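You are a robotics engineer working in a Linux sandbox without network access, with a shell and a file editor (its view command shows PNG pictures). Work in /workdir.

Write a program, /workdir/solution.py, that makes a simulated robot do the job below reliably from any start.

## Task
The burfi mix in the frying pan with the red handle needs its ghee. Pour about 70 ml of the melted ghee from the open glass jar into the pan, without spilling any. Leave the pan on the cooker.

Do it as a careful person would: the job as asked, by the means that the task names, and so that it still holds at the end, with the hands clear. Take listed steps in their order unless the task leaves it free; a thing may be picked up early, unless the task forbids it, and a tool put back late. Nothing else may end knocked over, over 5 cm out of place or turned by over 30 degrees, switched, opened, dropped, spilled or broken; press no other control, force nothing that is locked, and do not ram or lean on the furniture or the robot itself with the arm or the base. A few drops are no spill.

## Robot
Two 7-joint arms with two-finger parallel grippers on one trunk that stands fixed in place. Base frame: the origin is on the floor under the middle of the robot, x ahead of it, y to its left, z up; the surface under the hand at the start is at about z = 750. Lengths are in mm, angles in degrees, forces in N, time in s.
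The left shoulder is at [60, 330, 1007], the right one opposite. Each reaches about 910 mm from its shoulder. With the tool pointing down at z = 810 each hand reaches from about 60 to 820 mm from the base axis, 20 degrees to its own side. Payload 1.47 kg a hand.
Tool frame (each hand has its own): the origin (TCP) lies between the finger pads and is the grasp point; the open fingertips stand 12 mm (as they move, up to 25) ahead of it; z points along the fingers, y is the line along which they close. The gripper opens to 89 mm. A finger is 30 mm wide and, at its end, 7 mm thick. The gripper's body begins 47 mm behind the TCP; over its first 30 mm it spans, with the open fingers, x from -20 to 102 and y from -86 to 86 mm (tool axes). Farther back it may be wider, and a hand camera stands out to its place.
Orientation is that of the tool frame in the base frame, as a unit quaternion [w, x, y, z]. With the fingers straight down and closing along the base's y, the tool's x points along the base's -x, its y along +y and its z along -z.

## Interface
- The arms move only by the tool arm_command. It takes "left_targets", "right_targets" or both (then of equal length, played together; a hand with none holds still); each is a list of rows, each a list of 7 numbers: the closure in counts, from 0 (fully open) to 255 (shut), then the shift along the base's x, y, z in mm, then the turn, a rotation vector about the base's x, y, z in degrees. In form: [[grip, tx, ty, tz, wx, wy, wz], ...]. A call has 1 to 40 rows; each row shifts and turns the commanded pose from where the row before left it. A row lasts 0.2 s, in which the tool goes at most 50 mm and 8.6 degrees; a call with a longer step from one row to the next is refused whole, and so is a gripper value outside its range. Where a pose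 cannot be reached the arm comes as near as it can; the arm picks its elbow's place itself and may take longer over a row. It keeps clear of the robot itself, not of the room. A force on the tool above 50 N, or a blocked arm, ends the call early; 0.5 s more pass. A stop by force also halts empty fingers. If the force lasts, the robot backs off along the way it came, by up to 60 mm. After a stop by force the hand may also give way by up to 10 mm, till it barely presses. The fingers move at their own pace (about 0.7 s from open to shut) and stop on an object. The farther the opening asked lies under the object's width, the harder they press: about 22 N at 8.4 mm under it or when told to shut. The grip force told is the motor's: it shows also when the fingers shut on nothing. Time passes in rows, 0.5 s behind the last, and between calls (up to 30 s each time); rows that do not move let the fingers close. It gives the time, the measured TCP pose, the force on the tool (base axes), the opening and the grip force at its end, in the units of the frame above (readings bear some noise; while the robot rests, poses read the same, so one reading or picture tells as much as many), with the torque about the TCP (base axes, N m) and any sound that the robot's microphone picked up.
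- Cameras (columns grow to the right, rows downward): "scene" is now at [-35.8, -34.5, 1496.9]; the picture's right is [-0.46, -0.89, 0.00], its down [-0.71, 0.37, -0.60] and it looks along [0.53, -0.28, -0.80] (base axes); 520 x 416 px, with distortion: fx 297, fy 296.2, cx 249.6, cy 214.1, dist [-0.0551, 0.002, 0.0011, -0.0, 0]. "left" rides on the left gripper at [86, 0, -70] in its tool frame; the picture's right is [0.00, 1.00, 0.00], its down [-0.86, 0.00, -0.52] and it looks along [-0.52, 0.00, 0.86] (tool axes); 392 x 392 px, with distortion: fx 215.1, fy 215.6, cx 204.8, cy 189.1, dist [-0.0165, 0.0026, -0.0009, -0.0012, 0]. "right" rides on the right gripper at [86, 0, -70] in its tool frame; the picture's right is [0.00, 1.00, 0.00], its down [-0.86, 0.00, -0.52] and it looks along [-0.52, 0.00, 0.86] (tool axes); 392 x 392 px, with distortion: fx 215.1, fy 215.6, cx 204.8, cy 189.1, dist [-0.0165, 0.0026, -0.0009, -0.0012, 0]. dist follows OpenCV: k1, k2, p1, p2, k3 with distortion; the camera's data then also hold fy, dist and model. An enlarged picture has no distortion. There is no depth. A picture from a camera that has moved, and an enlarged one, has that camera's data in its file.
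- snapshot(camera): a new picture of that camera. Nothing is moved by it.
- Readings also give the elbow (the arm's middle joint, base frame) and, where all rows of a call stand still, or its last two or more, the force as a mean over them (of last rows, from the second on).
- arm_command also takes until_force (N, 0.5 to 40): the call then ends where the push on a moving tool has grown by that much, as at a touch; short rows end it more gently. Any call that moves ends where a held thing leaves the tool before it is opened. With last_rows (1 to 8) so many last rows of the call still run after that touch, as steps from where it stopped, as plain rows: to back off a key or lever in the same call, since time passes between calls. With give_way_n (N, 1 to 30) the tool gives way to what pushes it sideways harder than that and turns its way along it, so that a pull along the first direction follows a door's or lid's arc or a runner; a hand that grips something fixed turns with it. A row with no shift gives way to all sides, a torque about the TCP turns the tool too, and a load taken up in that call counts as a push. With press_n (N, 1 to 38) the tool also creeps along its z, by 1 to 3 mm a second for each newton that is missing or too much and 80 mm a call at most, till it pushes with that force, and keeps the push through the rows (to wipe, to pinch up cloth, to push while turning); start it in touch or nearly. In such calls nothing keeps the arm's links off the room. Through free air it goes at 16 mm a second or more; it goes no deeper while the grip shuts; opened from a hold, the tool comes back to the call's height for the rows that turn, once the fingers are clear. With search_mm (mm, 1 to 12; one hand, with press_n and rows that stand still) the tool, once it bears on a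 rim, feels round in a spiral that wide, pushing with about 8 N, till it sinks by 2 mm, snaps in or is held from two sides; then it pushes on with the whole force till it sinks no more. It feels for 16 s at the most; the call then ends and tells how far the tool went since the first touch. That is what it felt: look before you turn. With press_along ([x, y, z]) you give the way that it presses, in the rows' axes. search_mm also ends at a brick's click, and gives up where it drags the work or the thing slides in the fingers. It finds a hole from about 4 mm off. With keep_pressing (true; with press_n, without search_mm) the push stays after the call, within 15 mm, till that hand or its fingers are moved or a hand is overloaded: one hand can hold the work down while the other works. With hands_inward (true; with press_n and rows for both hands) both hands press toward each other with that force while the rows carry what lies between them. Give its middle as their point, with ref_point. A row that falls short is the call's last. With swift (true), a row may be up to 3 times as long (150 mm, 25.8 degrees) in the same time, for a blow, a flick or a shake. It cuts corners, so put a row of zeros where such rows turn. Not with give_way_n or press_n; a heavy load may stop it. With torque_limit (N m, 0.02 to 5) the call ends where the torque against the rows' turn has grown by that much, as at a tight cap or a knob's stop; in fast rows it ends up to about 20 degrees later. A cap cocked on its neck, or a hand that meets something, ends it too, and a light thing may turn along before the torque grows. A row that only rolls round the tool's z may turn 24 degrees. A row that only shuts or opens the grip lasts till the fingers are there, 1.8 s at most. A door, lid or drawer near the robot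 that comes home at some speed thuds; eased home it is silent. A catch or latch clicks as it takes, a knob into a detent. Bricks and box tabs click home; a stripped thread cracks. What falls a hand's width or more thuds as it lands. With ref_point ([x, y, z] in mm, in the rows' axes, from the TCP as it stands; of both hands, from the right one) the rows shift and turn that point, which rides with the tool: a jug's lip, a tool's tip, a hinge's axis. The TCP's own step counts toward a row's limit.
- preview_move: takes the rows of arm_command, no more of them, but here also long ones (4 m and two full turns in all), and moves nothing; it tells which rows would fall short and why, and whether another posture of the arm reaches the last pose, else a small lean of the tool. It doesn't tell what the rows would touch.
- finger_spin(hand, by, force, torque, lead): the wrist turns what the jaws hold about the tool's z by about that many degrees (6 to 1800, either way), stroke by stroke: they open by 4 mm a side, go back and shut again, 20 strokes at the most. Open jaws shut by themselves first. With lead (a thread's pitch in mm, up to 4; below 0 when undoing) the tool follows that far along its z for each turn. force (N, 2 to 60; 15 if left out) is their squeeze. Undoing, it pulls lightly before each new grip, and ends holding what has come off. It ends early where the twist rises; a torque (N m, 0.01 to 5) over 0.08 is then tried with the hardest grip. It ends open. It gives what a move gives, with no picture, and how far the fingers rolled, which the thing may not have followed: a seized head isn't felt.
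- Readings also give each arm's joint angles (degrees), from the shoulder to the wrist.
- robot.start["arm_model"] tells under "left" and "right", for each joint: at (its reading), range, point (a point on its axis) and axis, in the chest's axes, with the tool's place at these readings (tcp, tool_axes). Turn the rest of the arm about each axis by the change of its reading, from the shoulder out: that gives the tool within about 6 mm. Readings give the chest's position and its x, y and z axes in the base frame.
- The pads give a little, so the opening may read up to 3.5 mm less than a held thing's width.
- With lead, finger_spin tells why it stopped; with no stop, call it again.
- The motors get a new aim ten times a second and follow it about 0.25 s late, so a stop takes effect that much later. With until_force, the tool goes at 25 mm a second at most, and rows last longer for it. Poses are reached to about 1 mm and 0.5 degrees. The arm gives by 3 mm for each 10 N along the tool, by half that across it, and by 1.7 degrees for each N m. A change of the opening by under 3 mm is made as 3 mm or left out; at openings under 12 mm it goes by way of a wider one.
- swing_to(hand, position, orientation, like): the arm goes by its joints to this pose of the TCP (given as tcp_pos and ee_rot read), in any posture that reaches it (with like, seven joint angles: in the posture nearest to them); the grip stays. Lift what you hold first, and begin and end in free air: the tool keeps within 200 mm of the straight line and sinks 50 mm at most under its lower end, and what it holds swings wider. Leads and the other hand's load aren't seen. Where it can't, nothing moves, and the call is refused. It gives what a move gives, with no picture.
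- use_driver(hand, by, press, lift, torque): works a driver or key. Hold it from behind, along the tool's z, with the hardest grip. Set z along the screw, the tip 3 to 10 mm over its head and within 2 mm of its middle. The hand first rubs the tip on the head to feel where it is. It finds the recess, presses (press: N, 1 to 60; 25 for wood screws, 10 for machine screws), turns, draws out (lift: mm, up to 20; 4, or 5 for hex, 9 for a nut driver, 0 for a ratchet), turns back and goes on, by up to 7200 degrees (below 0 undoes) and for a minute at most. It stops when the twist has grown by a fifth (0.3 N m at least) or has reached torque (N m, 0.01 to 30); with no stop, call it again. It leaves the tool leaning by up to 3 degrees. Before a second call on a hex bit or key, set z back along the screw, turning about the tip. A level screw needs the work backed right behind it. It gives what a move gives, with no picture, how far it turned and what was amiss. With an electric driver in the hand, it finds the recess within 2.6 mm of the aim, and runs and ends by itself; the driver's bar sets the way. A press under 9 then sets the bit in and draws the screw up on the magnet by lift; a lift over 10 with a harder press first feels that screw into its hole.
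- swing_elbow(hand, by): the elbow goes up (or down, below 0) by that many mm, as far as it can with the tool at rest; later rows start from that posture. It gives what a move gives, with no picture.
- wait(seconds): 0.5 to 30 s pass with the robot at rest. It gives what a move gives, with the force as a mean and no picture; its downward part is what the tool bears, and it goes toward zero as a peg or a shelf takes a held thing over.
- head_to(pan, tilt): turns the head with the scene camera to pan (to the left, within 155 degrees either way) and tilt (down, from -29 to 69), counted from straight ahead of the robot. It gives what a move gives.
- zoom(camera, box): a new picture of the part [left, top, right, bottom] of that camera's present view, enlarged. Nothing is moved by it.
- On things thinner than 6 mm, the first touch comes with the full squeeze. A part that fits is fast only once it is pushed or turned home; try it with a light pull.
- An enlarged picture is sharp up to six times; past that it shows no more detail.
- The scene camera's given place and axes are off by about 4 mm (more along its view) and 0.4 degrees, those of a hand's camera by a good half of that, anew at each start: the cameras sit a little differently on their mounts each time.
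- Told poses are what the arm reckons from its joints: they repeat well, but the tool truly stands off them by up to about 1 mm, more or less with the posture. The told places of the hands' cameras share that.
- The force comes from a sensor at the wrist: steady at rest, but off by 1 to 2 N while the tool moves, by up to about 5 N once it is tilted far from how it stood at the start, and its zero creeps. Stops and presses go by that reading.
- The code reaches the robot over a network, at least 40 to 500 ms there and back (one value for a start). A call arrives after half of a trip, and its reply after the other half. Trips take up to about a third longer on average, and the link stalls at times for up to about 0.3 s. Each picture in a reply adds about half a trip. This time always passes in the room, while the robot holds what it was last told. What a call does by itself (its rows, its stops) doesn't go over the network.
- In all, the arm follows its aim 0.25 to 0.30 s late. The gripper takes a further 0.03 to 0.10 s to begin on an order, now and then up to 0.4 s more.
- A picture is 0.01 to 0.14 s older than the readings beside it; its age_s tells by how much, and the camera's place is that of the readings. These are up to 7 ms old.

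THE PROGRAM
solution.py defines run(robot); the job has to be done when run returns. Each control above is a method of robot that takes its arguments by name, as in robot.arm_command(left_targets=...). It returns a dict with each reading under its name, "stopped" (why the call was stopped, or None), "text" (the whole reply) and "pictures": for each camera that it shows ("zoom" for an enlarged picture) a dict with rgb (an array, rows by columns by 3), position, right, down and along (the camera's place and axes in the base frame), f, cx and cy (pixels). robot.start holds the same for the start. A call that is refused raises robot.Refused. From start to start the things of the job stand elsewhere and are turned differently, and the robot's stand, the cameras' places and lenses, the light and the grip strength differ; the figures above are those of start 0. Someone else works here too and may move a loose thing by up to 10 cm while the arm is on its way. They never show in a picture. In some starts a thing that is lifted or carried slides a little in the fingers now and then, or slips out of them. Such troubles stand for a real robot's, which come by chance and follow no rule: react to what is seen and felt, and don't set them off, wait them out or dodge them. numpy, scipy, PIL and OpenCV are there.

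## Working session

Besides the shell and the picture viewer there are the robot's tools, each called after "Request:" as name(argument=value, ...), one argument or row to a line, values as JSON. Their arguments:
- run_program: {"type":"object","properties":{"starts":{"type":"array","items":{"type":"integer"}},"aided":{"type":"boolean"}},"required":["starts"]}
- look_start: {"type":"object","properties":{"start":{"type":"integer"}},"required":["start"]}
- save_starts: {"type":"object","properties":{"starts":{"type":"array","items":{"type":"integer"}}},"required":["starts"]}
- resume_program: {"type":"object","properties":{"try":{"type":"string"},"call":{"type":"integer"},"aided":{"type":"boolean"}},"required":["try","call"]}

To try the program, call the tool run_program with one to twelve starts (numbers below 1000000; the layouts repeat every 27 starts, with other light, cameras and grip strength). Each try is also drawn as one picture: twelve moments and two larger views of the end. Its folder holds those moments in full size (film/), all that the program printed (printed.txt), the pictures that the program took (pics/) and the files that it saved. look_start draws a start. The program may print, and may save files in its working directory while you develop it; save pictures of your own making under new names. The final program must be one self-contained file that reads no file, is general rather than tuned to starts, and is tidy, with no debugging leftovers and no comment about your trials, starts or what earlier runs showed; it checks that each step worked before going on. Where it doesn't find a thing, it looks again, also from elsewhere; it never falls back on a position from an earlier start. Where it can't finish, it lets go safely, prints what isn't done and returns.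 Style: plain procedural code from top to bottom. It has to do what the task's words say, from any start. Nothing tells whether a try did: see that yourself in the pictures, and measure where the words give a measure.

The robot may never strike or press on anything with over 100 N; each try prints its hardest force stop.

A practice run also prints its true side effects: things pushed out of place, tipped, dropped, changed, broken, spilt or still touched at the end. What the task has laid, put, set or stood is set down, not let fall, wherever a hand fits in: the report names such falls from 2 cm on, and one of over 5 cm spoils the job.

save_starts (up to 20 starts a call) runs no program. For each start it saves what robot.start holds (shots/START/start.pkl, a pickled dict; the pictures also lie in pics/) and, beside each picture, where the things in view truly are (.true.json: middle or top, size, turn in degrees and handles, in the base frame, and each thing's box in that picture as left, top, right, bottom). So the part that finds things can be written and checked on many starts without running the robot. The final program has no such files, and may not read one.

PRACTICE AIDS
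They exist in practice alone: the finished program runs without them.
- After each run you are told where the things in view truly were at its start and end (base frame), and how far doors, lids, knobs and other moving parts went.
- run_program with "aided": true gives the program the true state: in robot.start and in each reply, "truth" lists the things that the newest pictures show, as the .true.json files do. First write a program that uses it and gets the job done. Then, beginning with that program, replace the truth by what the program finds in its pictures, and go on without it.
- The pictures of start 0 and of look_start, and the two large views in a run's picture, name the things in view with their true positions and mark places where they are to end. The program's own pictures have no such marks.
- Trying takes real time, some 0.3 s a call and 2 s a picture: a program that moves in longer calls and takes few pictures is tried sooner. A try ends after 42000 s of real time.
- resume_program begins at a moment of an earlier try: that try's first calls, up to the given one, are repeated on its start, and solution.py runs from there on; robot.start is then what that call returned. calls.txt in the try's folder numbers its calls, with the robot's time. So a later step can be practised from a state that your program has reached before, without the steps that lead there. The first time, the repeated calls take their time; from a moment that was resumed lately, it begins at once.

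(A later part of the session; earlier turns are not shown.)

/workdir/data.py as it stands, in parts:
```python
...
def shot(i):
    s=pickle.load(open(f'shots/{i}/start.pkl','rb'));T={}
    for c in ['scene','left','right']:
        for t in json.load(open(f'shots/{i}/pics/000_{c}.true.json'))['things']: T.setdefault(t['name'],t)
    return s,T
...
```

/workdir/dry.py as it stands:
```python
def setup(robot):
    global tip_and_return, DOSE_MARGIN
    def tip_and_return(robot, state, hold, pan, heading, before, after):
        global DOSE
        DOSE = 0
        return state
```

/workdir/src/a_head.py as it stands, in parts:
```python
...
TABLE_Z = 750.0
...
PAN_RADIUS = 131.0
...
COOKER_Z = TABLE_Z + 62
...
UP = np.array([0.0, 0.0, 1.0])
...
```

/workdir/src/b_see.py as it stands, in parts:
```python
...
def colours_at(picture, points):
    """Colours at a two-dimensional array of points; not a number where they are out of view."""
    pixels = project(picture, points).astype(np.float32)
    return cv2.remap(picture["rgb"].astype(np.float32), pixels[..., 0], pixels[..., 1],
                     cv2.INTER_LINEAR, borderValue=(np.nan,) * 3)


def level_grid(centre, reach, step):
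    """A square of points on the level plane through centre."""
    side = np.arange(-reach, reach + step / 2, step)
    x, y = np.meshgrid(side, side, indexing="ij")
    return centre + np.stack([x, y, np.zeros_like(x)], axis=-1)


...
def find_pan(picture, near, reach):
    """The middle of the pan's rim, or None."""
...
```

View /workdir/pics/m1.png

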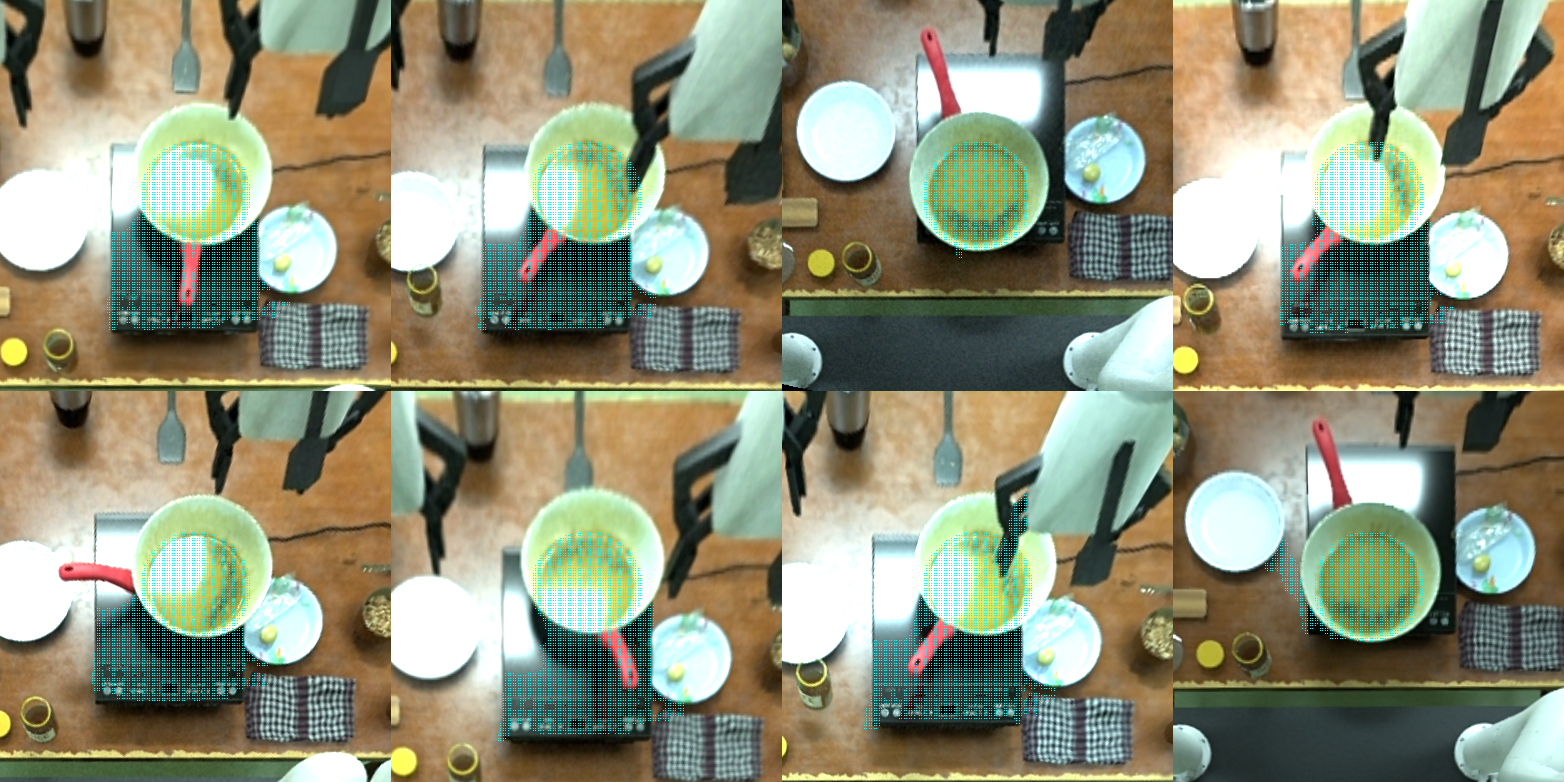

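```bash
cd /workdir && wc -l src/*.py dev.py dry.py tck.py && cat src/a_head.py src/b_see.py
```

```text
   75 src/a_head.py
  199 src/b_see.py
  100 src/c_move.py
  287 src/d_job.py
   32 dev.py
    6 dry.py
   23 tck.py
  722 total
"""Pour about 70 ml of ghee from the open jar into the frying pan, then put the jar back.

The right hand takes the jar from the side, so that its camera looks down through the mouth.
The size of the liquid's disc in that view gives the level, and the level gives the tilt at
which just the dose runs out. Lengths are in mm, angles in degrees, volumes in ml.
A pose is a pair of a position and a rotation. The jar's own pose is that of the yellow ring
on its neck, with z along its axis and x toward the side that pours.
"""
import cv2
import numpy as np
from scipy.ndimage import gaussian_filter, gaussian_filter1d, white_tophat
from scipy.signal import fftconvolve
from scipy.spatial.distance import cdist
from scipy.spatial.transform import Rotation

DOSE = 70.0
DOSE_MARGIN = 12.0
TABLE_Z = 750.0

# The jar, with heights counted from its foot.
JAR_RADIUS = 34.0
JAR_HEIGHT = 98.0
FLOOR_HEIGHT = 3.7
SHOULDER_HEIGHT = 66.0
NECK_HEIGHT = 79.0
BORE_RADIUS = 31.5
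NECK_RADIUS = 23.5
RING_HEIGHT = 83.0
RING_RADIUS = 27.3
RING_OUTER_RADIUS = 28.85
ML_PER_MM = np.pi * BORE_RADIUS ** 2 / 1000
LIP_HEAD = 3.2  # how deep the ghee stands over the lip when the flow has died down

# The pan and the cooker.
PAN_RADIUS = 131.0
RIM_Z = TABLE_Z + 107
HANDLE_Z = TABLE_Z + 132
COOKER_Z = TABLE_Z + 62
COOKER_SIZE = np.array([376.0, 300.0])

# The hand and its ways.
OPEN, SHUT = 0, 255
ROW_TIME = 0.2
GRASP_PITCH = 31.0
GRASP_HEIGHT = 53.0
PALM_MARGIN = 5.5  # how far the TCP stays short of the jar's axis
STANDOFF = 70.0
HOVER = 90.0
RING_Z = TABLE_Z + RING_HEIGHT
CARRY_RING_Z = RING_Z + 170
POUR_HEADINGS = (-65, -55, -75, -45, -30)
POUR_RATE = 6.0
HOLD_TIME = 3.0
LIP_CLEARANCE = 33.0
FOOT_CLEARANCE = 13.0
RIGHT_SHOULDER = np.array([60.0, -330.0])
LEFT_PARK = np.array([330.0, 520.0, 1150.0])
READY_POSITION = np.array([380.0, -100.0, 1050.0])
READY_POSTURE = [65, 10, 0, 130, -50, 65, 140]
SEARCH_SPOTS = [(x, y) for x in (330, 570) for y in (60, -180, 300, -420)]
# Half of the open hand's outline from above: ahead of the jar's axis, and to its side.
HAND_OUTLINE = [(24, 45), (24, 58), (0, 66), (-25, 78), (-50, 88), (-80, 88), (-110, 88), (-140, 88)]

# The least share of a circle that has to show as an edge.
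PAN_SCORE = 0.2
RING_SCORE = 0.3
SURFACE_SCORE = 0.25

UP = np.array([0.0, 0.0, 1.0])
AROUND = np.linspace(0, 2 * np.pi, 120, endpoint=False)
SPOKES = np.column_stack([np.cos(AROUND), np.sin(AROUND), np.zeros_like(AROUND)])


class Trouble(Exception):
    """A step did not work."""


# ---------------------------------------------------------------- pictures

def project(picture, points):
    """Pixels (column, row) of points of the base frame."""
    ray = np.asarray(points, float) - picture["position"]
    depth = np.maximum(ray @ picture["along"], 1.0)
    x, y = ray @ picture["right"] / depth, ray @ picture["down"] / depth
    if picture.get("dist") is not None:
        k1, k2, p1, p2, k3 = picture["dist"]
        r2 = np.minimum(x * x + y * y, 2.5)
        gain = 1 + r2 * (k1 + r2 * (k2 + r2 * k3))
        x, y = (x * gain + 2 * p1 * x * y + p2 * (r2 + 2 * x * x),
                y * gain + 2 * p2 * x * y + p1 * (r2 + 2 * y * y))
    return np.stack([picture["cx"] + picture["f"] * x,
                     picture["cy"] + picture.get("fy", picture["f"]) * y], axis=-1)


def colours_at(picture, points):
    """Colours at a two-dimensional array of points; not a number where they are out of view."""
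    pixels = project(picture, points).astype(np.float32)
    return cv2.remap(picture["rgb"].astype(np.float32), pixels[..., 0], pixels[..., 1],
                     cv2.INTER_LINEAR, borderValue=(np.nan,) * 3)


def level_grid(centre, reach, step):
    """A square of points on the level plane through centre."""
    side = np.arange(-reach, reach + step / 2, step)
    x, y = np.meshgrid(side, side, indexing="ij")
    return centre + np.stack([x, y, np.zeros_like(x)], axis=-1)


def circle_mean(image, radius):
    """For each pixel, the image's mean on the circle of that radius around it."""
    side = np.arange(-int(radius) - 2, int(radius) + 3)
    kernel = np.maximum(1 - abs(np.hypot(*np.meshgrid(side, side)) - radius), 0)
    return fftconvolve(image.astype(float), kernel / kernel.sum(), mode="same")


def yellowness(colours):
    """About 0.6 on the jar's ring and under 0.3 on wood, in bright and in dim light."""
    red, green, blue = np.moveaxis(colours, -1, 0)
    return (np.minimum(red, green) - blue) / (np.maximum(red, green) + 20)


def radial_step(values, half):
    """Outer minus inner value, half samples to either side along each spoke."""
    padded = np.pad(values, [(0, 0), (half, half)] + [(0, 0)] * (values.ndim - 2), mode="edge")
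    return padded[:, 2 * half:] - padded[:, :-2 * half]


def ring_edge(colours):
    """High at the outer edge of a yellow band about 30 samples wide."""
    change = np.tanh(np.linalg.norm(radial_step(np.log(colours + 15), 3), axis=-1) / 0.8)
    yellow = np.clip((yellowness(colours) - 0.25) / 0.2, 0, 1)
    inner_edge = np.max([np.roll(change, width, axis=1) for width in range(24, 38, 2)], axis=0)
    return np.sqrt(change * inner_edge) * np.minimum(np.roll(yellow, 8, axis=1), np.roll(yellow, 18, axis=1))


def ghee_edge(colours):
    """High where the dark liquid inside gives way to a lighter background outside."""
    shade = np.log(colours[..., 0] + colours[..., 1] + 20)
    return np.tanh(np.maximum(radial_step(shade, 4), -0.05) / 0.4)


def rim_edge(colours):
    """High where the pan's pale lining inside gives way to something darker outside."""
    shade = np.log(colours[..., 1] + 15)
    return np.tanh(np.maximum(-radial_step(shade, 2), -0.1) / 0.4)


def fit_circle(picture, edge, centre, smallest, largest, slack, step):
    """The level circle within slack of centre that has the most edge: centre, radius, score."""
    centre = np.array(centre, float)
    for slack, pitch in ((slack, max(slack / 10, step)), (max(slack / 8, 3 * step), step / 2)):
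        pad = int(np.ceil(2 * slack / step)) + 40
        count = int((largest - smallest) / step) + 1
        radii = smallest + step * np.arange(-pad, count + pad)
        field = edge(colours_at(picture, centre + radii[:, None] * SPOKES[:, None]))
        field = gaussian_filter1d(np.nan_to_num(field), max(0.5 * pitch / step, 1.0), axis=1)
        shifts = level_grid(np.zeros(3), slack, pitch).reshape(-1, 3)
        along = shifts @ SPOKES.T
        across2 = (shifts ** 2).sum(axis=1)[:, None] - along ** 2
        offsets = np.rint((along - across2 / (smallest + largest)) / step).astype(int)
        windows = np.lib.stride_tricks.sliding_window_view(field, count, axis=1)
        votes = windows[np.arange(len(SPOKES)), np.clip(offsets + pad, 0, 2 * pad)].mean(axis=1)
        shift, index = np.unravel_index(np.argmax(votes), votes.shape)
        centre += shifts[shift]
        radius, score = smallest + step * index, float(votes[shift, index])
        if 0 < index < count - 1:
            before, after = votes[shift, index - 1], votes[shift, index + 1]
            radius += step * (after - before) / (2 * (2 * score - before - after) + 1e-9)
        smallest, largest = radius - max(slack / 8, 4 * step), radius + max(slack / 8, 4 * step)
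    return centre, radius, score


def at_true_size(picture, centre, radius, true_radius):
    """Where on its line of sight a circle of known size lies."""
    return picture["position"] + (centre - picture["position"]) * true_radius / radius


def at_height(picture, points, z):
    """Where the lines of sight to points pass that height."""
    rays = points - picture["position"]
    return picture["position"] + rays * (z - picture["position"][2]) / rays[..., 2:]


def through_ring(picture, ring):
    """The picture with everything blanked that is not seen through the jar's mouth."""
    mouth = np.zeros(picture["rgb"].shape[:2], np.uint8)
    outline = project(picture, ring + (NECK_RADIUS + 1) * SPOKES)
    cv2.fillPoly(mouth, [np.rint(outline).astype(np.int32)], 1)
    return {**picture, "rgb": np.where(mouth[..., None] > 0, picture["rgb"], np.nan)}


def snapshot(robot, camera):
    return robot.snapshot(camera=camera)["pictures"][camera]


def close_up(robot, camera, point, reach):
    """An enlarged picture of what lies within reach of point, or the whole view."""
    picture = snapshot(robot, camera)
    size = np.array(picture["rgb"].shape[1::-1])
    depth = max((point - picture["position"]) @ picture["along"], 1.0)
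    half = reach * picture["f"] / depth * size / size[1]
    if (2 * half >= size).any():
        return picture
    middle = np.clip(project(picture, point), half, size - half)
    box = [int(value) for value in (*(middle - half), *(middle + half))]
    return robot.zoom(camera=camera, box=box)["pictures"]["zoom"]


# ---------------------------------------------------------------- finding things

def find_jar(picture, near, reach):
    """The middle of the ring of the jar that stands on the table, or None."""
    grid = level_grid(np.array([*near[:2], RING_Z]), reach + JAR_RADIUS, 1.0)
    yellow = gaussian_filter(np.nan_to_num(yellowness(colours_at(picture, grid))), 0.7)
    thin_lines = white_tophat(yellow, footprint=np.hypot(*np.mgrid[-4:5, -4:5]) < 4.5)
    votes = circle_mean(np.clip((thin_lines - 0.03) / 0.12, 0, 1), RING_RADIUS)
    best = np.unravel_index(np.argmax(votes), votes.shape)
    if votes[best] < 0.55:
        return None
    return fit_circle(picture, ring_edge, grid[best], 26, 32, 3, 0.1)[0]


def find_pan(picture, near, reach):
    """The middle of the pan's rim, or None."""
    step = 3.0
    grid = level_grid(np.array([*near[:2], RIM_Z]), reach + PAN_RADIUS + 15, step)
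    red, green, blue = np.moveaxis(colours_at(picture, grid), -1, 0)
    pale = (green > 0.85 * red) & (green > blue + 4) & (green > 60)
    votes = circle_mean(pale, (PAN_RADIUS - 8) / step) - circle_mean(pale, (PAN_RADIUS + 8) / step)
    best = np.unravel_index(np.argmax(votes), votes.shape)
    centre, _, score = fit_circle(picture, rim_edge, grid[best], PAN_RADIUS - 7, PAN_RADIUS + 7, 15, 1.0)
    return centre if score > PAN_SCORE else None


def find_red_handle(picture, pan):
    """Points of the red handle of the pan; there are none if it does not show."""
    grid = level_grid(np.array([*pan[:2], HANDLE_Z]), 2.3 * PAN_RADIUS, 4.0)
    red, green, blue = np.moveaxis(colours_at(picture, grid), -1, 0)
    is_red = (red > 2.2 * green + 8) & (red > 50) & (blue > 0.75 * green)
    return grid[is_red & (np.linalg.norm(grid - pan, axis=-1) > PAN_RADIUS)]


def find_cooker(picture, pan):
    """Points of the cooker's top: the oblong under the pan with most black and least colour in it."""
    step = 6.0
    grid = level_grid(np.array([*pan[:2], COOKER_Z]), 3 * PAN_RADIUS, step)
    colours = np.stack([colours_at(picture, grid - drop * UP) for drop in (0, COOKER_Z - TABLE_Z)])
    bright, dim = colours.max(axis=-1), colours.min(axis=-1)
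    black = (bright < 36).all(axis=0)
    coloured = ((bright > 36) & (bright > 1.3 * dim) & (colours[..., 0] < 2.5 * colours[..., 1])).any(axis=0)
    from_pan = grid - grid[len(grid) // 2, len(grid) // 2]
    distance = np.linalg.norm(from_pan, axis=-1)
    behind_pan = np.linalg.norm(at_height(picture, grid - 30 * UP, RIM_Z) - pan, axis=-1) < PAN_RADIUS + 15
    evidence = np.where(behind_pan, 0.3, 1.0 * black - coloured)
    fits = []
    for yaw in np.radians(np.arange(0, 180, 3)):
        axes = np.array([[np.cos(yaw), np.sin(yaw), 0], [-np.sin(yaw), np.cos(yaw), 0]])
        oblong = (abs(from_pan @ axes.T) < COOKER_SIZE / 2).all(axis=-1)
        votes = np.where(distance < 150, fftconvolve(evidence, oblong, mode="same"), -np.inf)
        best = np.unravel_index(np.argmax(votes), votes.shape)
        fits.append((votes[best], grid[best] + from_pan[oblong]))
    return max(fits, key=lambda fit: fit[0])[1]


def find_held_ring(picture, near):
    """The middle of the ring of the jar in the hand, or None."""
    centre, radius, score = fit_circle(picture, ring_edge, near, 22, 35, 12, 0.1)
    return at_true_size(picture, centre, radius, RING_OUTER_RADIUS) if score > RING_SCORE else None


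def find_surface(picture, ring):
    """The middle of the ghee's surface, seen through the mouth against a light ground, or None."""
    centre, radius, score = fit_circle(through_ring(picture, ring), ghee_edge, ring - 55 * UP, 26, 41, 7, 0.1)
    return at_true_size(picture, centre, radius, BORE_RADIUS) if score > SURFACE_SCORE else None
```

```bash
cd /workdir && cat src/c_move.py src/d_job.py
```

```text
# ---------------------------------------------------------------- moving

def tool_turn(heading, pitch):
    """Fingers pointing along heading and by pitch below level, with the camera on top."""
    return Rotation.from_euler("ZYZ", [heading, 90 + pitch, 180], degrees=True)


def jar_turn(heading, tilt=0.0):
    """A jar that leans by tilt toward heading."""
    return Rotation.from_euler("ZY", [heading, tilt], degrees=True)


def hand_pose(state, hand="right"):
    return np.array(state[f"{hand}_tcp_pos"]), Rotation.from_quat(np.roll(state[f"{hand}_ee_rot"], -1))


def raised(pose, height):
    return pose[0] + height * UP, pose[1]


def rows_along(pose, path, grip, speed, rate):
    """Rows from pose through the poses of path, within speed (mm/s) and rate (degrees/s)."""
    rows = []
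    for goal in path:
        shift, turn = goal[0] - pose[0], (goal[1] * pose[1].inv()).as_rotvec(degrees=True)
        seconds = max(np.linalg.norm(shift) / speed, np.linalg.norm(turn) / rate)
        count = max(1, int(np.ceil(seconds / ROW_TIME - 0.05)))
        rows += [[grip, *(np.concatenate([shift, turn]) / count).tolist()]] * count
        pose = goal
    return rows


def play(robot, rows, hand="right", **options):
    for first in range(0, len(rows), 40):
        state = robot.arm_command(**{f"{hand}_targets": rows[first:first + 40]}, **options)
        if state["stopped"]:
            break
    return state


def check_arrival(state, goal, hand="right"):
    position, turn = hand_pose(state, hand)
    if state["stopped"]:
        raise Trouble(f"the arm was {state['stopped']}")
    if np.linalg.norm(position - goal[0]) > 6 or np.degrees((turn * goal[1].inv()).magnitude()) > 2:
        raise Trouble(f"the {hand} hand did not get to {goal[0].round()}")


def move(robot, state, path, grip, speed=150.0, rate=30.0, **options):
    """Take the right hand through the poses of path, and make sure that it got there."""
    state = play(robot, rows_along(hand_pose(state), path, grip, speed, rate), **options)
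    check_arrival(state, path[-1])
    return state


def in_reach(robot, state, path, grip):
    rows = rows_along(hand_pose(state), path, grip, 400.0, 50.0)
    return "fall short" not in robot.preview_move(right_targets=rows)["text"]


def set_grip(robot, grip):
    return robot.arm_command(right_targets=[[grip, 0, 0, 0, 0, 0, 0]])


def read_state(robot):
    return robot.wait(seconds=0.5)


def holds_jar(state):
    return abs(state["right_opening"] - (2 * JAR_RADIUS - 2)) < 5 and state["right_grasp_force"] > 8


def park_left_arm(robot):
    start = hand_pose(robot.start, "left")
    goal = LEFT_PARK, start[1]
    check_arrival(play(robot, rows_along(start, [goal], OPEN, 200.0, 30.0), "left"), goal, "left")


def swing_to_ready(robot):
    """Bring the empty right hand high over the table, in the posture that the job needs."""
    turn = tool_turn(-20, 50)
    state = robot.swing_to(hand="right", position=READY_POSITION.tolist(),
                           orientation=np.roll(turn.as_quat(), 1).tolist(), like=READY_POSTURE)
    check_arrival(state, (READY_POSITION, turn))
    return state


def withdraw(robot):
    """Back the empty hand away from whatever is between its fingers, and lift it clear."""
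    state = read_state(robot)
    position, turn = hand_pose(state)
    clear_z = TABLE_Z + JAR_HEIGHT + 80
    if position[2] < TABLE_Z + JAR_HEIGHT + 20:
        state = set_grip(robot, OPEN)
        back = max(0.0, min(STANDOFF, 2 * (TABLE_Z + GRASP_HEIGHT + 40 - position[2])))
        position = position - turn.apply([0, 0, back])
    path = [(position, turn), (np.array([*position[:2], max(position[2], clear_z)]), turn)]
    return play(robot, rows_along(hand_pose(state), path, OPEN, 100.0, 30.0))


# ---------------------------------------------------------------- the steps of the job

def search_table(robot, find, height, reach):
    """Look over the table piece by piece, with the head's camera and then with the hand's."""
    for camera in ("scene", "right"):
        for spot in SEARCH_SPOTS:
            point = np.array([*spot, height], float)
            found = find(close_up(robot, camera, point, reach + 35), point, reach)
            if found is not None:
                return found
    return None


def survey(robot):
    """The pan's middle, the jar's ring, and points of all that stands tall near the jar."""
    pan = jar = None
    for look in range(3):
        picture = snapshot(robot, "scene")
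        seen = find_pan(picture, np.mean(SEARCH_SPOTS, axis=0), 400)
        if pan is None and seen is not None and len(find_red_handle(picture, seen)) > 10:
            pan = seen
            obstacles = np.vstack([pan + PAN_RADIUS * SPOKES, find_red_handle(picture, pan),
                                   find_cooker(picture, pan)])
        if jar is None:
            jar = search_table(robot, find_jar, RING_Z, 150)
        if pan is not None and jar is not None:
            return pan, jar, obstacles
        state = swing_to_ready(robot)
        robot.head_to(pan=-20 * look, tilt=55)
        if look:
            move(robot, state, [(READY_POSITION + [0, -250, 50], hand_pose(state)[1])], OPEN)
    raise Trouble("the pan with the red handle was not found" if pan is None else "the jar was not found")


def grasp_poses(jar, heading):
    """The hand hovering, standing off, and around the jar."""
    turn = tool_turn(heading, GRASP_PITCH)
    grasp = np.array([*jar[:2], TABLE_Z + GRASP_HEIGHT]) - turn.apply([0, 0, PALM_MARGIN])
    standoff = grasp - turn.apply([0, 0, STANDOFF]), turn
    return [raised(standoff, HOVER), standoff, (grasp, turn)]


def choose_heading(robot, state, jar, obstacles, ruled_out):
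    """A way to the jar that keeps clear of the cooker and the pan, and that the arm can follow."""
    outward = jar[:2] - RIGHT_SHOULDER
    easiest = np.degrees(np.arctan2(outward[1], outward[0])) - 65
    outline = np.array([(ahead, side * across, 0) for ahead, across in HAND_OUTLINE for side in (-1, 1)])

    def merit(heading):
        hand = jar + jar_turn(heading).apply(outline)
        return min(cdist(hand[:, :2], obstacles[:, :2]).min(), 30) - 0.15 * abs(heading - easiest)

    for heading in sorted(range(-60, 51, 5), key=merit, reverse=True):
        if all(abs(heading - other) > 5 for other in ruled_out):
            poses = grasp_poses(jar, heading)
            if in_reach(robot, state, poses + [raised(poses[-1], CARRY_RING_Z - RING_Z)], OPEN):
                return heading
    raise Trouble("the jar stands where the hand cannot take it")


def reach_for_jar(robot, state, jar, heading):
    """Put the open hand around the jar in stages, looking after each.

    Gives the last sighting of the jar, or None, and whether the hand is around it.
    """
    for stage, allowed in enumerate((25, 25, 9)):
        guard = {"until_force": 6} if stage else {}
        state = move(robot, state, [grasp_poses(jar, heading)[stage]], OPEN, **guard)
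        seen = find_jar(snapshot(robot, "right"), jar, 130)
        if seen is None or np.linalg.norm(seen - jar) > allowed:
            return seen, False
        if stage and np.linalg.norm(seen - jar) > 2.5:
            move(robot, state, [grasp_poses(seen, heading)[stage]], OPEN, until_force=6)
            state = read_state(robot)
        jar = seen
    return jar, True


def pick_up_jar(robot, jar, obstacles):
    """Take the jar and lift it. Gives its pose in the tool's frame, and its pose on the table."""
    state = swing_to_ready(robot)
    ruled_out = []
    for _ in range(6):
        if jar is None:
            state = swing_to_ready(robot)
            jar = search_table(robot, find_jar, RING_Z, 150)
            if jar is None:
                raise Trouble("the jar is no longer to be seen standing on the table")
        heading = choose_heading(robot, state, jar, obstacles, ruled_out)
        try:
            jar, around = reach_for_jar(robot, state, jar, heading)
        except Trouble:
            ruled_out.append(heading)
            around = False
        if around:
            state = set_grip(robot, SHUT)
            ring = find_held_ring(close_up(robot, "right", jar, 45), jar)
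            if holds_jar(state) and ring is not None:
                position, turn = hand_pose(state)
                hold = {"ring": turn.inv().apply(ring - position), "turn": turn.inv() * jar_turn(heading)}
                lifted = raised((position, turn), CARRY_RING_Z - RING_Z)
                state = play(robot, rows_along((position, turn), [lifted], SHUT, 100.0, 30.0))
                if holds_jar(state):
                    return hold, (ring, jar_turn(heading))
        state = withdraw(robot)
    raise Trouble("the jar could not be taken")


def jar_pose(state, hold):
    position, turn = hand_pose(state)
    return position + turn.apply(hold["ring"]), turn * hold["turn"]


def hand_for(hold, pose):
    """The hand's pose that puts the held jar in this pose."""
    turn = pose[1] * hold["turn"].inv()
    return pose[0] - turn.apply(hold["ring"]), turn


def pouring_pose(pan, heading, tilt):
    """The jar with its lip over the pan's middle, as low as its foot allows above the rim."""
    turn, angle = jar_turn(heading, tilt), np.radians(tilt)
    lip_z = RIM_Z + max(LIP_CLEARANCE, FOOT_CLEARANCE + JAR_HEIGHT * np.cos(angle) + 9 * np.sin(angle))
    return np.array([*pan[:2], lip_z]) - turn.apply([NECK_RADIUS + 2, 0, JAR_HEIGHT - RING_HEIGHT]), turn


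def pouring_path(hold, pan, heading, tilts):
    return [hand_for(hold, pouring_pose(pan, heading, tilt)) for tilt in tilts]


def carrying_path(state, hold, goal):
    """Poses of the hand that take the jar up, level across, and down to goal."""
    ring, turn = jar_pose(state, hold)
    way = [(np.array([*ring[:2], CARRY_RING_Z]), turn), (np.array([*goal[0][:2], CARRY_RING_Z]), goal[1]), goal]
    return [hand_for(hold, pose) for pose in way]


def bring_over_pan(robot, hold, pan):
    """Hold the jar upright over the pan where it now stands. Gives the state, the pan and the heading."""
    state = read_state(robot)
    for _ in range(5):
        for heading in POUR_HEADINGS:
            path = carrying_path(state, hold, pouring_pose(pan, heading, 0))
            if in_reach(robot, state, path + pouring_path(hold, pan, heading, range(20, 101, 20)), SHUT):
                break
        else:
            raise Trouble("the arm cannot tilt the jar over the pan")
        state = move(robot, state, path[:2], SHUT)
        seen = find_pan(snapshot(robot, "right"), pan, 130)
        if seen is None:
            seen = find_pan(snapshot(robot, "scene"), pan, 200)
        if seen is None:
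            back = path[1][0] - jar_turn(heading).apply([120, 0, -30]), path[1][1]
            state = move(robot, state, [back], SHUT)
            seen = find_pan(snapshot(robot, "right"), pan, 200)
            pan = pan if seen is None else seen
        elif np.linalg.norm(seen - pan) < 25:
            return move(robot, state, pouring_path(hold, seen, heading, [0]), SHUT), seen, heading
        else:
            pan = seen
    raise Trouble("the pan is no longer to be seen")


def look_into_jar(robot, state, hold):
    """The ml in the upright jar, or None. Also notes in hold how far the jar has slid."""
    if not holds_jar(state):
        raise Trouble("the jar has slipped out of the hand")
    position, turn = hand_pose(state)
    expected, lean = jar_pose(state, hold)
    picture = close_up(robot, "right", expected - 12 * UP, 42)
    ring = find_held_ring(picture, expected)
    if ring is None:
        return None
    hold["ring"] = turn.inv().apply(ring - position)
    surface = find_surface(picture, ring)
    if surface is None:
        return None
    depth = np.linalg.norm(ring - surface)
    slide = Rotation.from_rotvec(np.cross(lean.apply(UP), (ring - surface) / depth))
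    if np.degrees(slide.magnitude()) > 2.5:
        hold["turn"] = turn.inv() * slide * lean
    return (RING_HEIGHT - depth - FLOOR_HEIGHT) * ML_PER_MM


def measure_ghee(robot, state, hold, pan, heading):
    """Look into the jar from slightly different places until two looks agree."""
    readings = []
    for aside in (0, 12, -12, 24, -24, 0):
        position, turn = pouring_path(hold, pan, heading, [0])[0]
        state = move(robot, state, [(position + turn.apply([0, aside, 0]), turn)], SHUT)
        volume = look_into_jar(robot, state, hold)
        if volume is not None and volume > DOSE - DOSE_MARGIN:
            if readings and abs(volume - readings[-1]) < 4:
                return state, (volume + readings[-1]) / 2
            readings.append(volume)
    raise Trouble("no sure reading of the level shows enough ghee in the jar")


def kept_at(tilt):
    """The ml that stay in the jar at this tilt."""
    heights = np.arange(FLOOR_HEIGHT + 1.5, JAR_HEIGHT)
    radii = np.interp(heights, [SHOULDER_HEIGHT, NECK_HEIGHT], [BORE_RADIUS, NECK_RADIUS])
    weir = JAR_HEIGHT if tilt < 90 else NECK_HEIGHT
    angle = np.radians(tilt)
    chord = NECK_RADIUS - (LIP_HEAD + (weir - heights) * np.cos(angle)) / np.sin(angle)
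    chord = np.clip(chord / radii, -1, 1)
    return np.sum(radii ** 2 * (np.arccos(chord) - chord * np.sqrt(1 - chord ** 2))) / 1000


def tilt_that_keeps(volume):
    tilts = np.arange(100.0, 30.0, -0.5)
    return float(np.interp(volume, [kept_at(tilt) for tilt in tilts], tilts))


def tip_and_return(robot, state, hold, pan, heading, before, after):
    """Tilt briskly to the brink, slowly on till after ml stay, let it run out, and right the jar."""
    brink, last = tilt_that_keeps(before) - 6, tilt_that_keeps(after)
    rising = pouring_path(hold, pan, heading, np.linspace(0, brink, 5))
    flowing = pouring_path(hold, pan, heading, np.linspace(brink, last, 4)[1:])
    state = move(robot, state, rising, SHUT, rate=25.0)
    rows = rows_along(hand_pose(state), flowing, SHUT, 50.0, POUR_RATE)
    state = play(robot, rows + [[SHUT, 0, 0, 0, 0, 0, 0]] * round(HOLD_TIME / ROW_TIME))
    check_arrival(state, flowing[-1])
    return move(robot, state, pouring_path(hold, pan, heading, np.linspace(last, 0, 5)[1:]), SHUT, rate=38.0)


def pour_dose(robot, hold, pan):
    """Pour the dose, read the level again, and add to it if it is short. Gives the ml poured."""
    state, pan, heading = bring_over_pan(robot, hold, pan)
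    state, full = measure_ghee(robot, state, hold, pan, heading)
    left, aim = full, full - DOSE
    for _ in range(3):
        state = tip_and_return(robot, state, hold, pan, heading, left, aim)
        left = look_into_jar(robot, state, hold)
        if left is None:
            left = look_into_jar(robot, robot.wait(seconds=1), hold)
        if left is None:
            raise Trouble("the level could not be read after the pour")
        if full - left > DOSE - DOSE_MARGIN:
            break
        aim -= 0.7 * (DOSE - (full - left))
    return full - left


def put_back(robot, hold, home):
    """Right the jar, carry it to where it stood, lower it till it touches, and let go."""
    state = read_state(robot)
    if holds_jar(state):
        ring, turn = jar_pose(state, hold)
        heading, tilt, _ = turn.as_euler("ZXY", degrees=True)[[0, 2, 1]]
        if abs(tilt) > 15:
            upright = np.array([*ring[:2], CARRY_RING_Z]), jar_turn(heading)
            state = move(robot, state, [hand_for(hold, upright)], SHUT)
        state = move(robot, state, carrying_path(state, hold, raised(home, 25)), SHUT, speed=200.0)
    if not holds_jar(state):
        raise Trouble("it has slipped out of the hand")
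    rows = rows_along(hand_pose(state), [hand_for(hold, raised(home, -12))], SHUT, 20.0, 10.0)
    state = play(robot, rows, until_force=3.5)
    if not state["stopped"]:
        raise Trouble("it did not touch the table")
    set_grip(robot, OPEN)
    withdraw(robot)
    seen = find_jar(snapshot(robot, "right"), home[0], 130)
    if seen is None or np.linalg.norm(seen - home[0]) > 30:
        raise Trouble("it is not seen standing in its place")


def run(robot):
    try:
        park_left_arm(robot)
        pan, jar, obstacles = survey(robot)
        hold, home = pick_up_jar(robot, jar, obstacles)
    except (Trouble, robot.Refused) as trouble:
        print(f"Not done: no ghee is poured; {trouble}.")
        return
    try:
        poured = pour_dose(robot, hold, pan)
        verdict = "Poured" if abs(poured - DOSE) <= DOSE_MARGIN else "Not done as asked: poured"
        print(f"{verdict} about {poured:.0f} ml of ghee into the pan.")
    except (Trouble, robot.Refused) as trouble:
        print(f"Not done: the dose is not poured for certain; {trouble}.")
    try:
        put_back(robot, hold, home)
    except (Trouble, robot.Refused) as trouble:
        print(f"Not done: the jar is not back on the table; {trouble}.")
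```

```bash
cd /workdir && cat dev.py dry.py tck.py showdev.py data.py; ls; ls runs
```

```text
import pickle, traceback
DEV = {"log": []}
class Spy:
    def __init__(self, robot):
        self.r, self.start, self.Refused = robot, robot.start, robot.Refused
    def __getattr__(self, name):
        def call(**kw):
            out = getattr(self.r, name)(**kw)
            DEV["clock"] = out.get("clock", DEV.get("clock"))
            DEV["log"].append((name, kw, {k: v for k, v in out.items() if k != "pictures"}))
            return out
        return call
def spy(name):
    f = globals()[name]
    def g(*a, **k):
        try: out = f(*a, **k)
        except Trouble as t:
            DEV["log"].append(("!" + name, DEV.get("clock"), str(t))); raise
        DEV["log"].append(("=" + name, DEV.get("clock"), out[1:] if name in ("measure_ghee", "bring_over_pan") else None if name in ("tip_and_return", "move", "survey") else out))
        return out
    globals()[name] = g
_run = run
def run(robot):
    setup(robot)
    for n in ("find_jar", "find_pan", "find_held_ring", "find_surface", "choose_heading", "look_into_jar", "measure_ghee", "tip_and_return", "bring_over_pan", "move", "tilt_that_keeps", "put_back", "pick_up_jar"): spy(n)
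    try:
        _run(Spy(robot)); finish(Spy(robot))
    except Exception: print(traceback.format_exc()[-500:])
    finally: pickle.dump(DEV["log"], open("dev.pkl", "wb"))
def finish(robot): pass
def setup(robot):
    global tip_and_return, DOSE_MARGIN
    def tip_and_return(robot, state, hold, pan, heading, before, after):
        global DOSE
        DOSE = 0
        return state
from data import *
exec(open('src/a_head.py').read()+open('src/b_see.py').read())
from scipy.ndimage import binary_opening,binary_closing,label
def find_cooker(picture, pan):
    grid = level_grid(np.array([*pan[:2], COOKER_Z]), 3 * PAN_RADIUS, 5.0)
    colours = np.stack([colours_at(picture, grid - drop * UP) for drop in (0, COOKER_Z - TABLE_Z)])
    red, green, blue = np.moveaxis(colours, -1, 0)
    wood = (red > 1.2 * green) & (green > 1.25 * blue) & (green > 20)
    solid = ((green < 90) & ~wood).all(axis=0)
    solid |= np.linalg.norm((grid - pan)[..., :2], axis=-1) < PAN_RADIUS - 20
    labels, _ = label(binary_opening(solid, np.ones((2, 2))))
    return grid[labels == labels[len(grid) // 2, len(grid) // 2]]
ims=[];o=[]
for i in range(40):
    s,T=shot(i);p=s['pictures']['scene']
    c=find_pan(p,np.array([500,-100,857.]),350);K=find_cooker(p,c)
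    k=np.array(T.get('induction cooker',{'centre':[582,-150]})['centre'][:2])
    o.append('%d %d/%d/%d'%(i,np.linalg.norm(K[:,:2]-(k+[-188,150]),axis=1).min(),K[:,0].min()-k[0]+188,K[:,1].max()-k[1]-150))
    if i in (7,14,25,11,21,36,9,38):
        g=level_grid(np.r_[c[:2],812],390,2.);im=np.nan_to_num(colours_at(p,g))*1.5
        for a,b in ((K[:,:2]-g[0,0,:2])/2).astype(int): im[min(a,390),min(b,390)]=(0,255,255)
        ims.append(im[::-1,::-1])
print(' | '.join(o));sheet(ims,4,391)
import pickle,sys,numpy as np
np.set_printoptions(precision=1,suppress=True,linewidth=200)
for run in sys.argv[2:]:
    L=pickle.load(open(run+'/dev.pkl','rb'));o=[]
    for n,a,b in L:
        if n[0]=='!' and (sys.argv[1]=='v' or n!='!move'): o.append(f'{n}@{a} {b[:90]}')
        elif n[0]=='=' and n not in('=move','=pick_up_jar','=bring_over_pan') and (sys.argv[1]=='v' or n in('=choose_heading','=look_into_jar','=tilt_that_keeps','=put_back')):
            o.append(f'{n[1:].replace("find_","")}@{a} '+(str(round(b,1)) if isinstance(b,float) else str(b)))
        elif n=='arm_command' and b['stopped']: o.append(f"STOP@{b['clock']} z{b['right_tcp_pos'][2]} F{b['right_contact_force']} "+b['stopped'][30:60])
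    print(run,'; '.join(o))
from lib import *
import pickle, glob
from PIL import Image
from scipy.ndimage import map_coordinates, gaussian_filter
def loadpic(f):
    p=json.load(open(f[:-4]+'.json'))
    for k in ('position','right','down','along','dist'):
        if k in p: p[k]=np.array(p[k],float)
    p['rgb']=np.array(Image.open(f).convert('RGB'));return p
def shot(i):
    s=pickle.load(open(f'shots/{i}/start.pkl','rb'));T={}
    for c in ['scene','left','right']:
        for t in json.load(open(f'shots/{i}/pics/000_{c}.true.json'))['things']: T.setdefault(t['name'],t)
    return s,T
def circ(c,r,n=72):
    a=np.linspace(0,2*np.pi,n,endpoint=False)
    return np.asarray(c,float)+r*np.stack([np.cos(a),np.sin(a),0*a],1)
def log(run):
    L=pickle.load(open(f'runs/{run}/log.pkl','rb'));return {t:(s,p) for t,s,p in L}
def sheet(ims,cols,size,out='pics/m1.png'):
    rows=(len(ims)+cols-1)//cols;S=np.zeros((rows*size,cols*size,3),np.uint8)
    for i,a in enumerate(ims):
        if a.ndim==2: a=np.repeat(a[...,None],3,2)
        a=np.clip(a,0,255).astype(np.uint8);k=size/max(a.shape[:2]);a=cv2.resize(a,None,fx=k,fy=k,interpolation=cv2.INTER_AREA if k<1 else cv2.INTER_CUBIC)[:size,:size]
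        S[size*(i//cols):size*(i//cols)+a.shape[0],size*(i%cols):size*(i%cols)+a.shape[1]]=a
    Image.fromarray(S).save(out)
data.py
dev.py
dry.py
fitpan.py
fitpan2.py
fitring.py
kin.py
lib.py
mont.py
pics
plot.py
runs
shots
showdev.py
showlog.py
solution.py
src
start0
summ.py
t1.py
t2.py
t3.py
t4.py
t5.py
tck.py
thand.py
tik.py
tring.py
tscene.py
tside.py
003_start1
004_start1
004_start2
004_start3
005_start9
006_start1
007_start2
008_start2
009_start0
009_start11
009_start12
009_start14
009_start16
009_start22
009_start25
009_start26
009_start3
009_start5
009_start7
009_start9
010_start0
011_start11
011_start14
011_start16
011_start22
011_start25
011_start7
011_start9
012_start25
```

```bash
cd /workdir && cat > tck.py <<'E'
from data import *
import sys
exec(open('src/a_head.py').read()+open('src/b_see.py').read())
from scipy.ndimage import binary_opening,binary_closing,label
G,O=int(sys.argv[1]),int(sys.argv[2])
def find_cooker(picture, pan):
    grid = level_grid(np.array([*pan[:2], COOKER_Z]), 3 * PAN_RADIUS, 5.0)
    colours = np.stack([colours_at(picture, grid - drop * UP) for drop in (0, COOKER_Z - TABLE_Z)])
    red, green, blue = np.moveaxis(colours, -1, 0)
    wood = (red > 1.2 * green) & (green > 1.25 * blue) & (green > 20)
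    solid = ((green < G) & ~wood).all(axis=0)
    solid |= np.linalg.norm((grid - pan)[..., :2], axis=-1) < PAN_RADIUS - 20
    labels, _ = label(binary_opening(solid, np.ones((O, O))))
    return grid[labels == labels[len(grid) // 2, len(grid) // 2]]
o=[]
for i in range(40):
    s,T=shot(i);p=s['pictures']['scene']
    c=find_pan(p,np.array([500,-100,857.]),350);K=find_cooker(p,c)
    k=np.array(T.get('induction cooker',{'centre':[582,-150]})['centre'][:2])
    j=[t for n,t in T.items() if 'ghee' in n or 'jar' in n][0]['centre']
    true=np.linalg.norm(np.maximum(abs(np.array(j[:2])-k)-[188,150],0))
    o.append('%d %d>%d'%(i,true,np.linalg.norm(K[:,:2]-j[:2],axis=1).min()))
print(' | '.join(o))
E
python3 tck.py 90 2; python3 tck.py 60 3; python3 tck.py 70 3; python3 - <<'E'
from data import *
s,T=shot(0)
for n,t in T.items(): print(n,{k:v for k,v in t.items() if k not in('name','box')})
E
```

```text
0 54>69 | 1 130>107 | 2 81>68 | 3 75>14 | 4 115>107 | 5 105>64 | 6 86>96 | 7 109>107 | 8 71>69 | 9 118>119 | 10 84>66 | 11 121>157 | 12 84>54 | 13 87>17 | 14 164>166 | 15 65>48 | 16 56>25 | 17 87>105 | 18 98>74 | 19 117>101 | 20 72>68 | 21 117>123 | 22 106>26 | 23 157>119 | 24 84>84 | 25 94>84 | 26 118>18 | 27 104>85 | 28 130>118 | 29 81>72 | 30 75>8 | 31 115>104 | 32 105>89 | 33 135>23 | 34 109>97 | 35 71>47 | 36 118>124 | 37 84>102 | 38 121>111 | 39 84>49
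0 54>77 | 1 130>132 | 2 81>96 | 3 75>77 | 4 115>112 | 5 105>125 | 6 86>131 | 7 109>159 | 8 71>76 | 9 118>130 | 10 84>90 | 11 121>157 | 12 84>84 | 13 87>76 | 14 164>171 | 15 65>73 | 16 56>69 | 17 87>105 | 18 98>143 | 19 117>123 | 20 72>81 | 21 117>165 | 22 106>91 | 23 157>152 | 24 84>224 | 25 94>158 | 26 118>113 | 27 104>103 | 28 130>155 | 29 81>97 | 30 75>80 | 31 115>127 | 32 105>102 | 33 135>129 | 34 109>148 | 35 71>71 | 36 118>174 | 37 84>102 | 38 121>156 | 39 84>87
0 54>77 | 1 130>121 | 2 81>78 | 3 75>66 | 4 115>109 | 5 105>125 | 6 86>101 | 7 109>116 | 8 71>76 | 9 118>125 | 10 84>66 | 11 121>157 | 12 84>79 | 13 87>56 | 14 164>171 | 15 65>68 | 16 56>64 | 17 87>105 | 18 98>139 | 19 117>123 | 20 72>81 | 21 117>161 | 22 106>79 | 23 157>147 | 24 84>149 | 25 94>153 | 26 118>93 | 27 104>101 | 28 130>138 | 29 81>83 | 30 75>45 | 31 115>108 | 32 105>98 | 33 135>59 | 34 109>97 | 35 71>50 | 36 118>124 | 37 84>102 | 38 121>156 | 39 84>82
ghee jar {'centre': [290.0, -57.0, 799.0], 'size': [68.0, 68.0, 98.0], 'yaw': -170.0, 'tilt': 0, 'foot_top_z': [750.0, 848.0]}
frying pan {'centre': [607.0, -217.0, 854.0], 'size': [361.0, 267.0, 83.0], 'yaw': -3.0, 'tilt': 0, 'foot_top_z': [812.0, 895.0], 'handles': [[739.0, -124.0, 882.0]]}
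heat key {'centre': [365.0, -302.0, 811.0], 'handles': [[365.0, -302.0, 812.0]], 'moves': 'slides', 'axis': [0.0, 0.0, -1.0], 'now': -0.0, 'shut_open': [0.0, 0.0]}
power key {'centre': [365.0, -325.0, 811.0], 'handles': [[365.0, -325.0, 812.0]], 'moves': 'slides', 'axis': [0.0, 0.0, -1.0], 'now': -0.0, 'shut_open': [0.0, 0.0]}
plus key {'centre': [365.0, -98.0, 811.0], 'handles': [[365.0, -98.0, 812.0]], 'moves': 'slides', 'axis': [0.0, 0.0, -1.0], 'now': -0.0, 'shut_open': [0.0, 0.0]}
minus key {'centre': [365.0, -75.0, 811.0], 'handles': [[365.0, -75.0, 812.0]], 'moves': 'slides', 'axis': [0.0, 0.0, -1.0], 'now': -0.0, 'shut_open': [0.0, 0.0]}
induction cooker {'centre': [532.0, -200.0, 781.0], 'size': [300.0, 376.0, 62.0], 'yaw': 90.0, 'tilt': 0, 'foot_top_z': [750.0, 812.0]}
ghee lump {'centre': [512.0, -422.0, 763.0], 'corners': [[494.0, -422.0, 759.0], [515.0, -442.0, 759.0], [530.0, -422.0, 766.0], [507.0, -402.0, 766.0]], 'top_z': 772.0}
ghee jar lid {'centre': [320.0, 160.0, 757.0], 'size': [58.0, 57.0, 15.0], 'yaw': 90.0, 'tilt': 0, 'foot_top_z': [750.0, 765.0]}
checked towel {'centre': [355.0, -492.0, 754.0], 'corners': [[294.0, -609.0, 757.0], [419.0, -606.0, 756.0], [435.0, -389.0, 757.0], [295.0, -378.0, 751.0]], 'top_z': 768.0, 'own_corners': [[412.0, -598.0, 751.0], [410.0, -374.0, 751.0], [291.0, -390.0, 763.0], [294.0, -609.0, 757.0]], 'lies_open': 0.34}
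flowered plate {'centre': [537.0, -441.0, 760.0], 'size': [183.0, 183.0, 21.0], 'yaw': 90.0, 'tilt': 0, 'foot_top_z': [750.0, 771.0]}
polythene sheet {'centre': [573.0, -417.0, 764.0], 'corners': [[512.0, -375.0, 768.0], [587.0, -489.0, 769.0], [635.0, -459.0, 771.0], [563.0, -344.0, 776.0]], 'top_z': 797.0, 'own_corners': [[635.0, -459.0, 771.0], [563.0, -344.0, 776.0], [565.0, -357.0, 777.0], [618.0, -458.0, 797.0]], 'lies_open': 0.44}
wooden paddle {'centre': [432.0, 263.0, 755.0], 'size': [185.0, 62.0, 10.0], 'yaw': 90.0, 'tilt': 0, 'foot_top_z': [750.0, 760.0]}
mixer jar lid {'centre': [328.0, 275.0, 769.0], 'size': [112.0, 112.0, 38.0], 'yaw': 90.0, 'tilt': 0, 'foot_top_z': [750.0, 788.0]}
```

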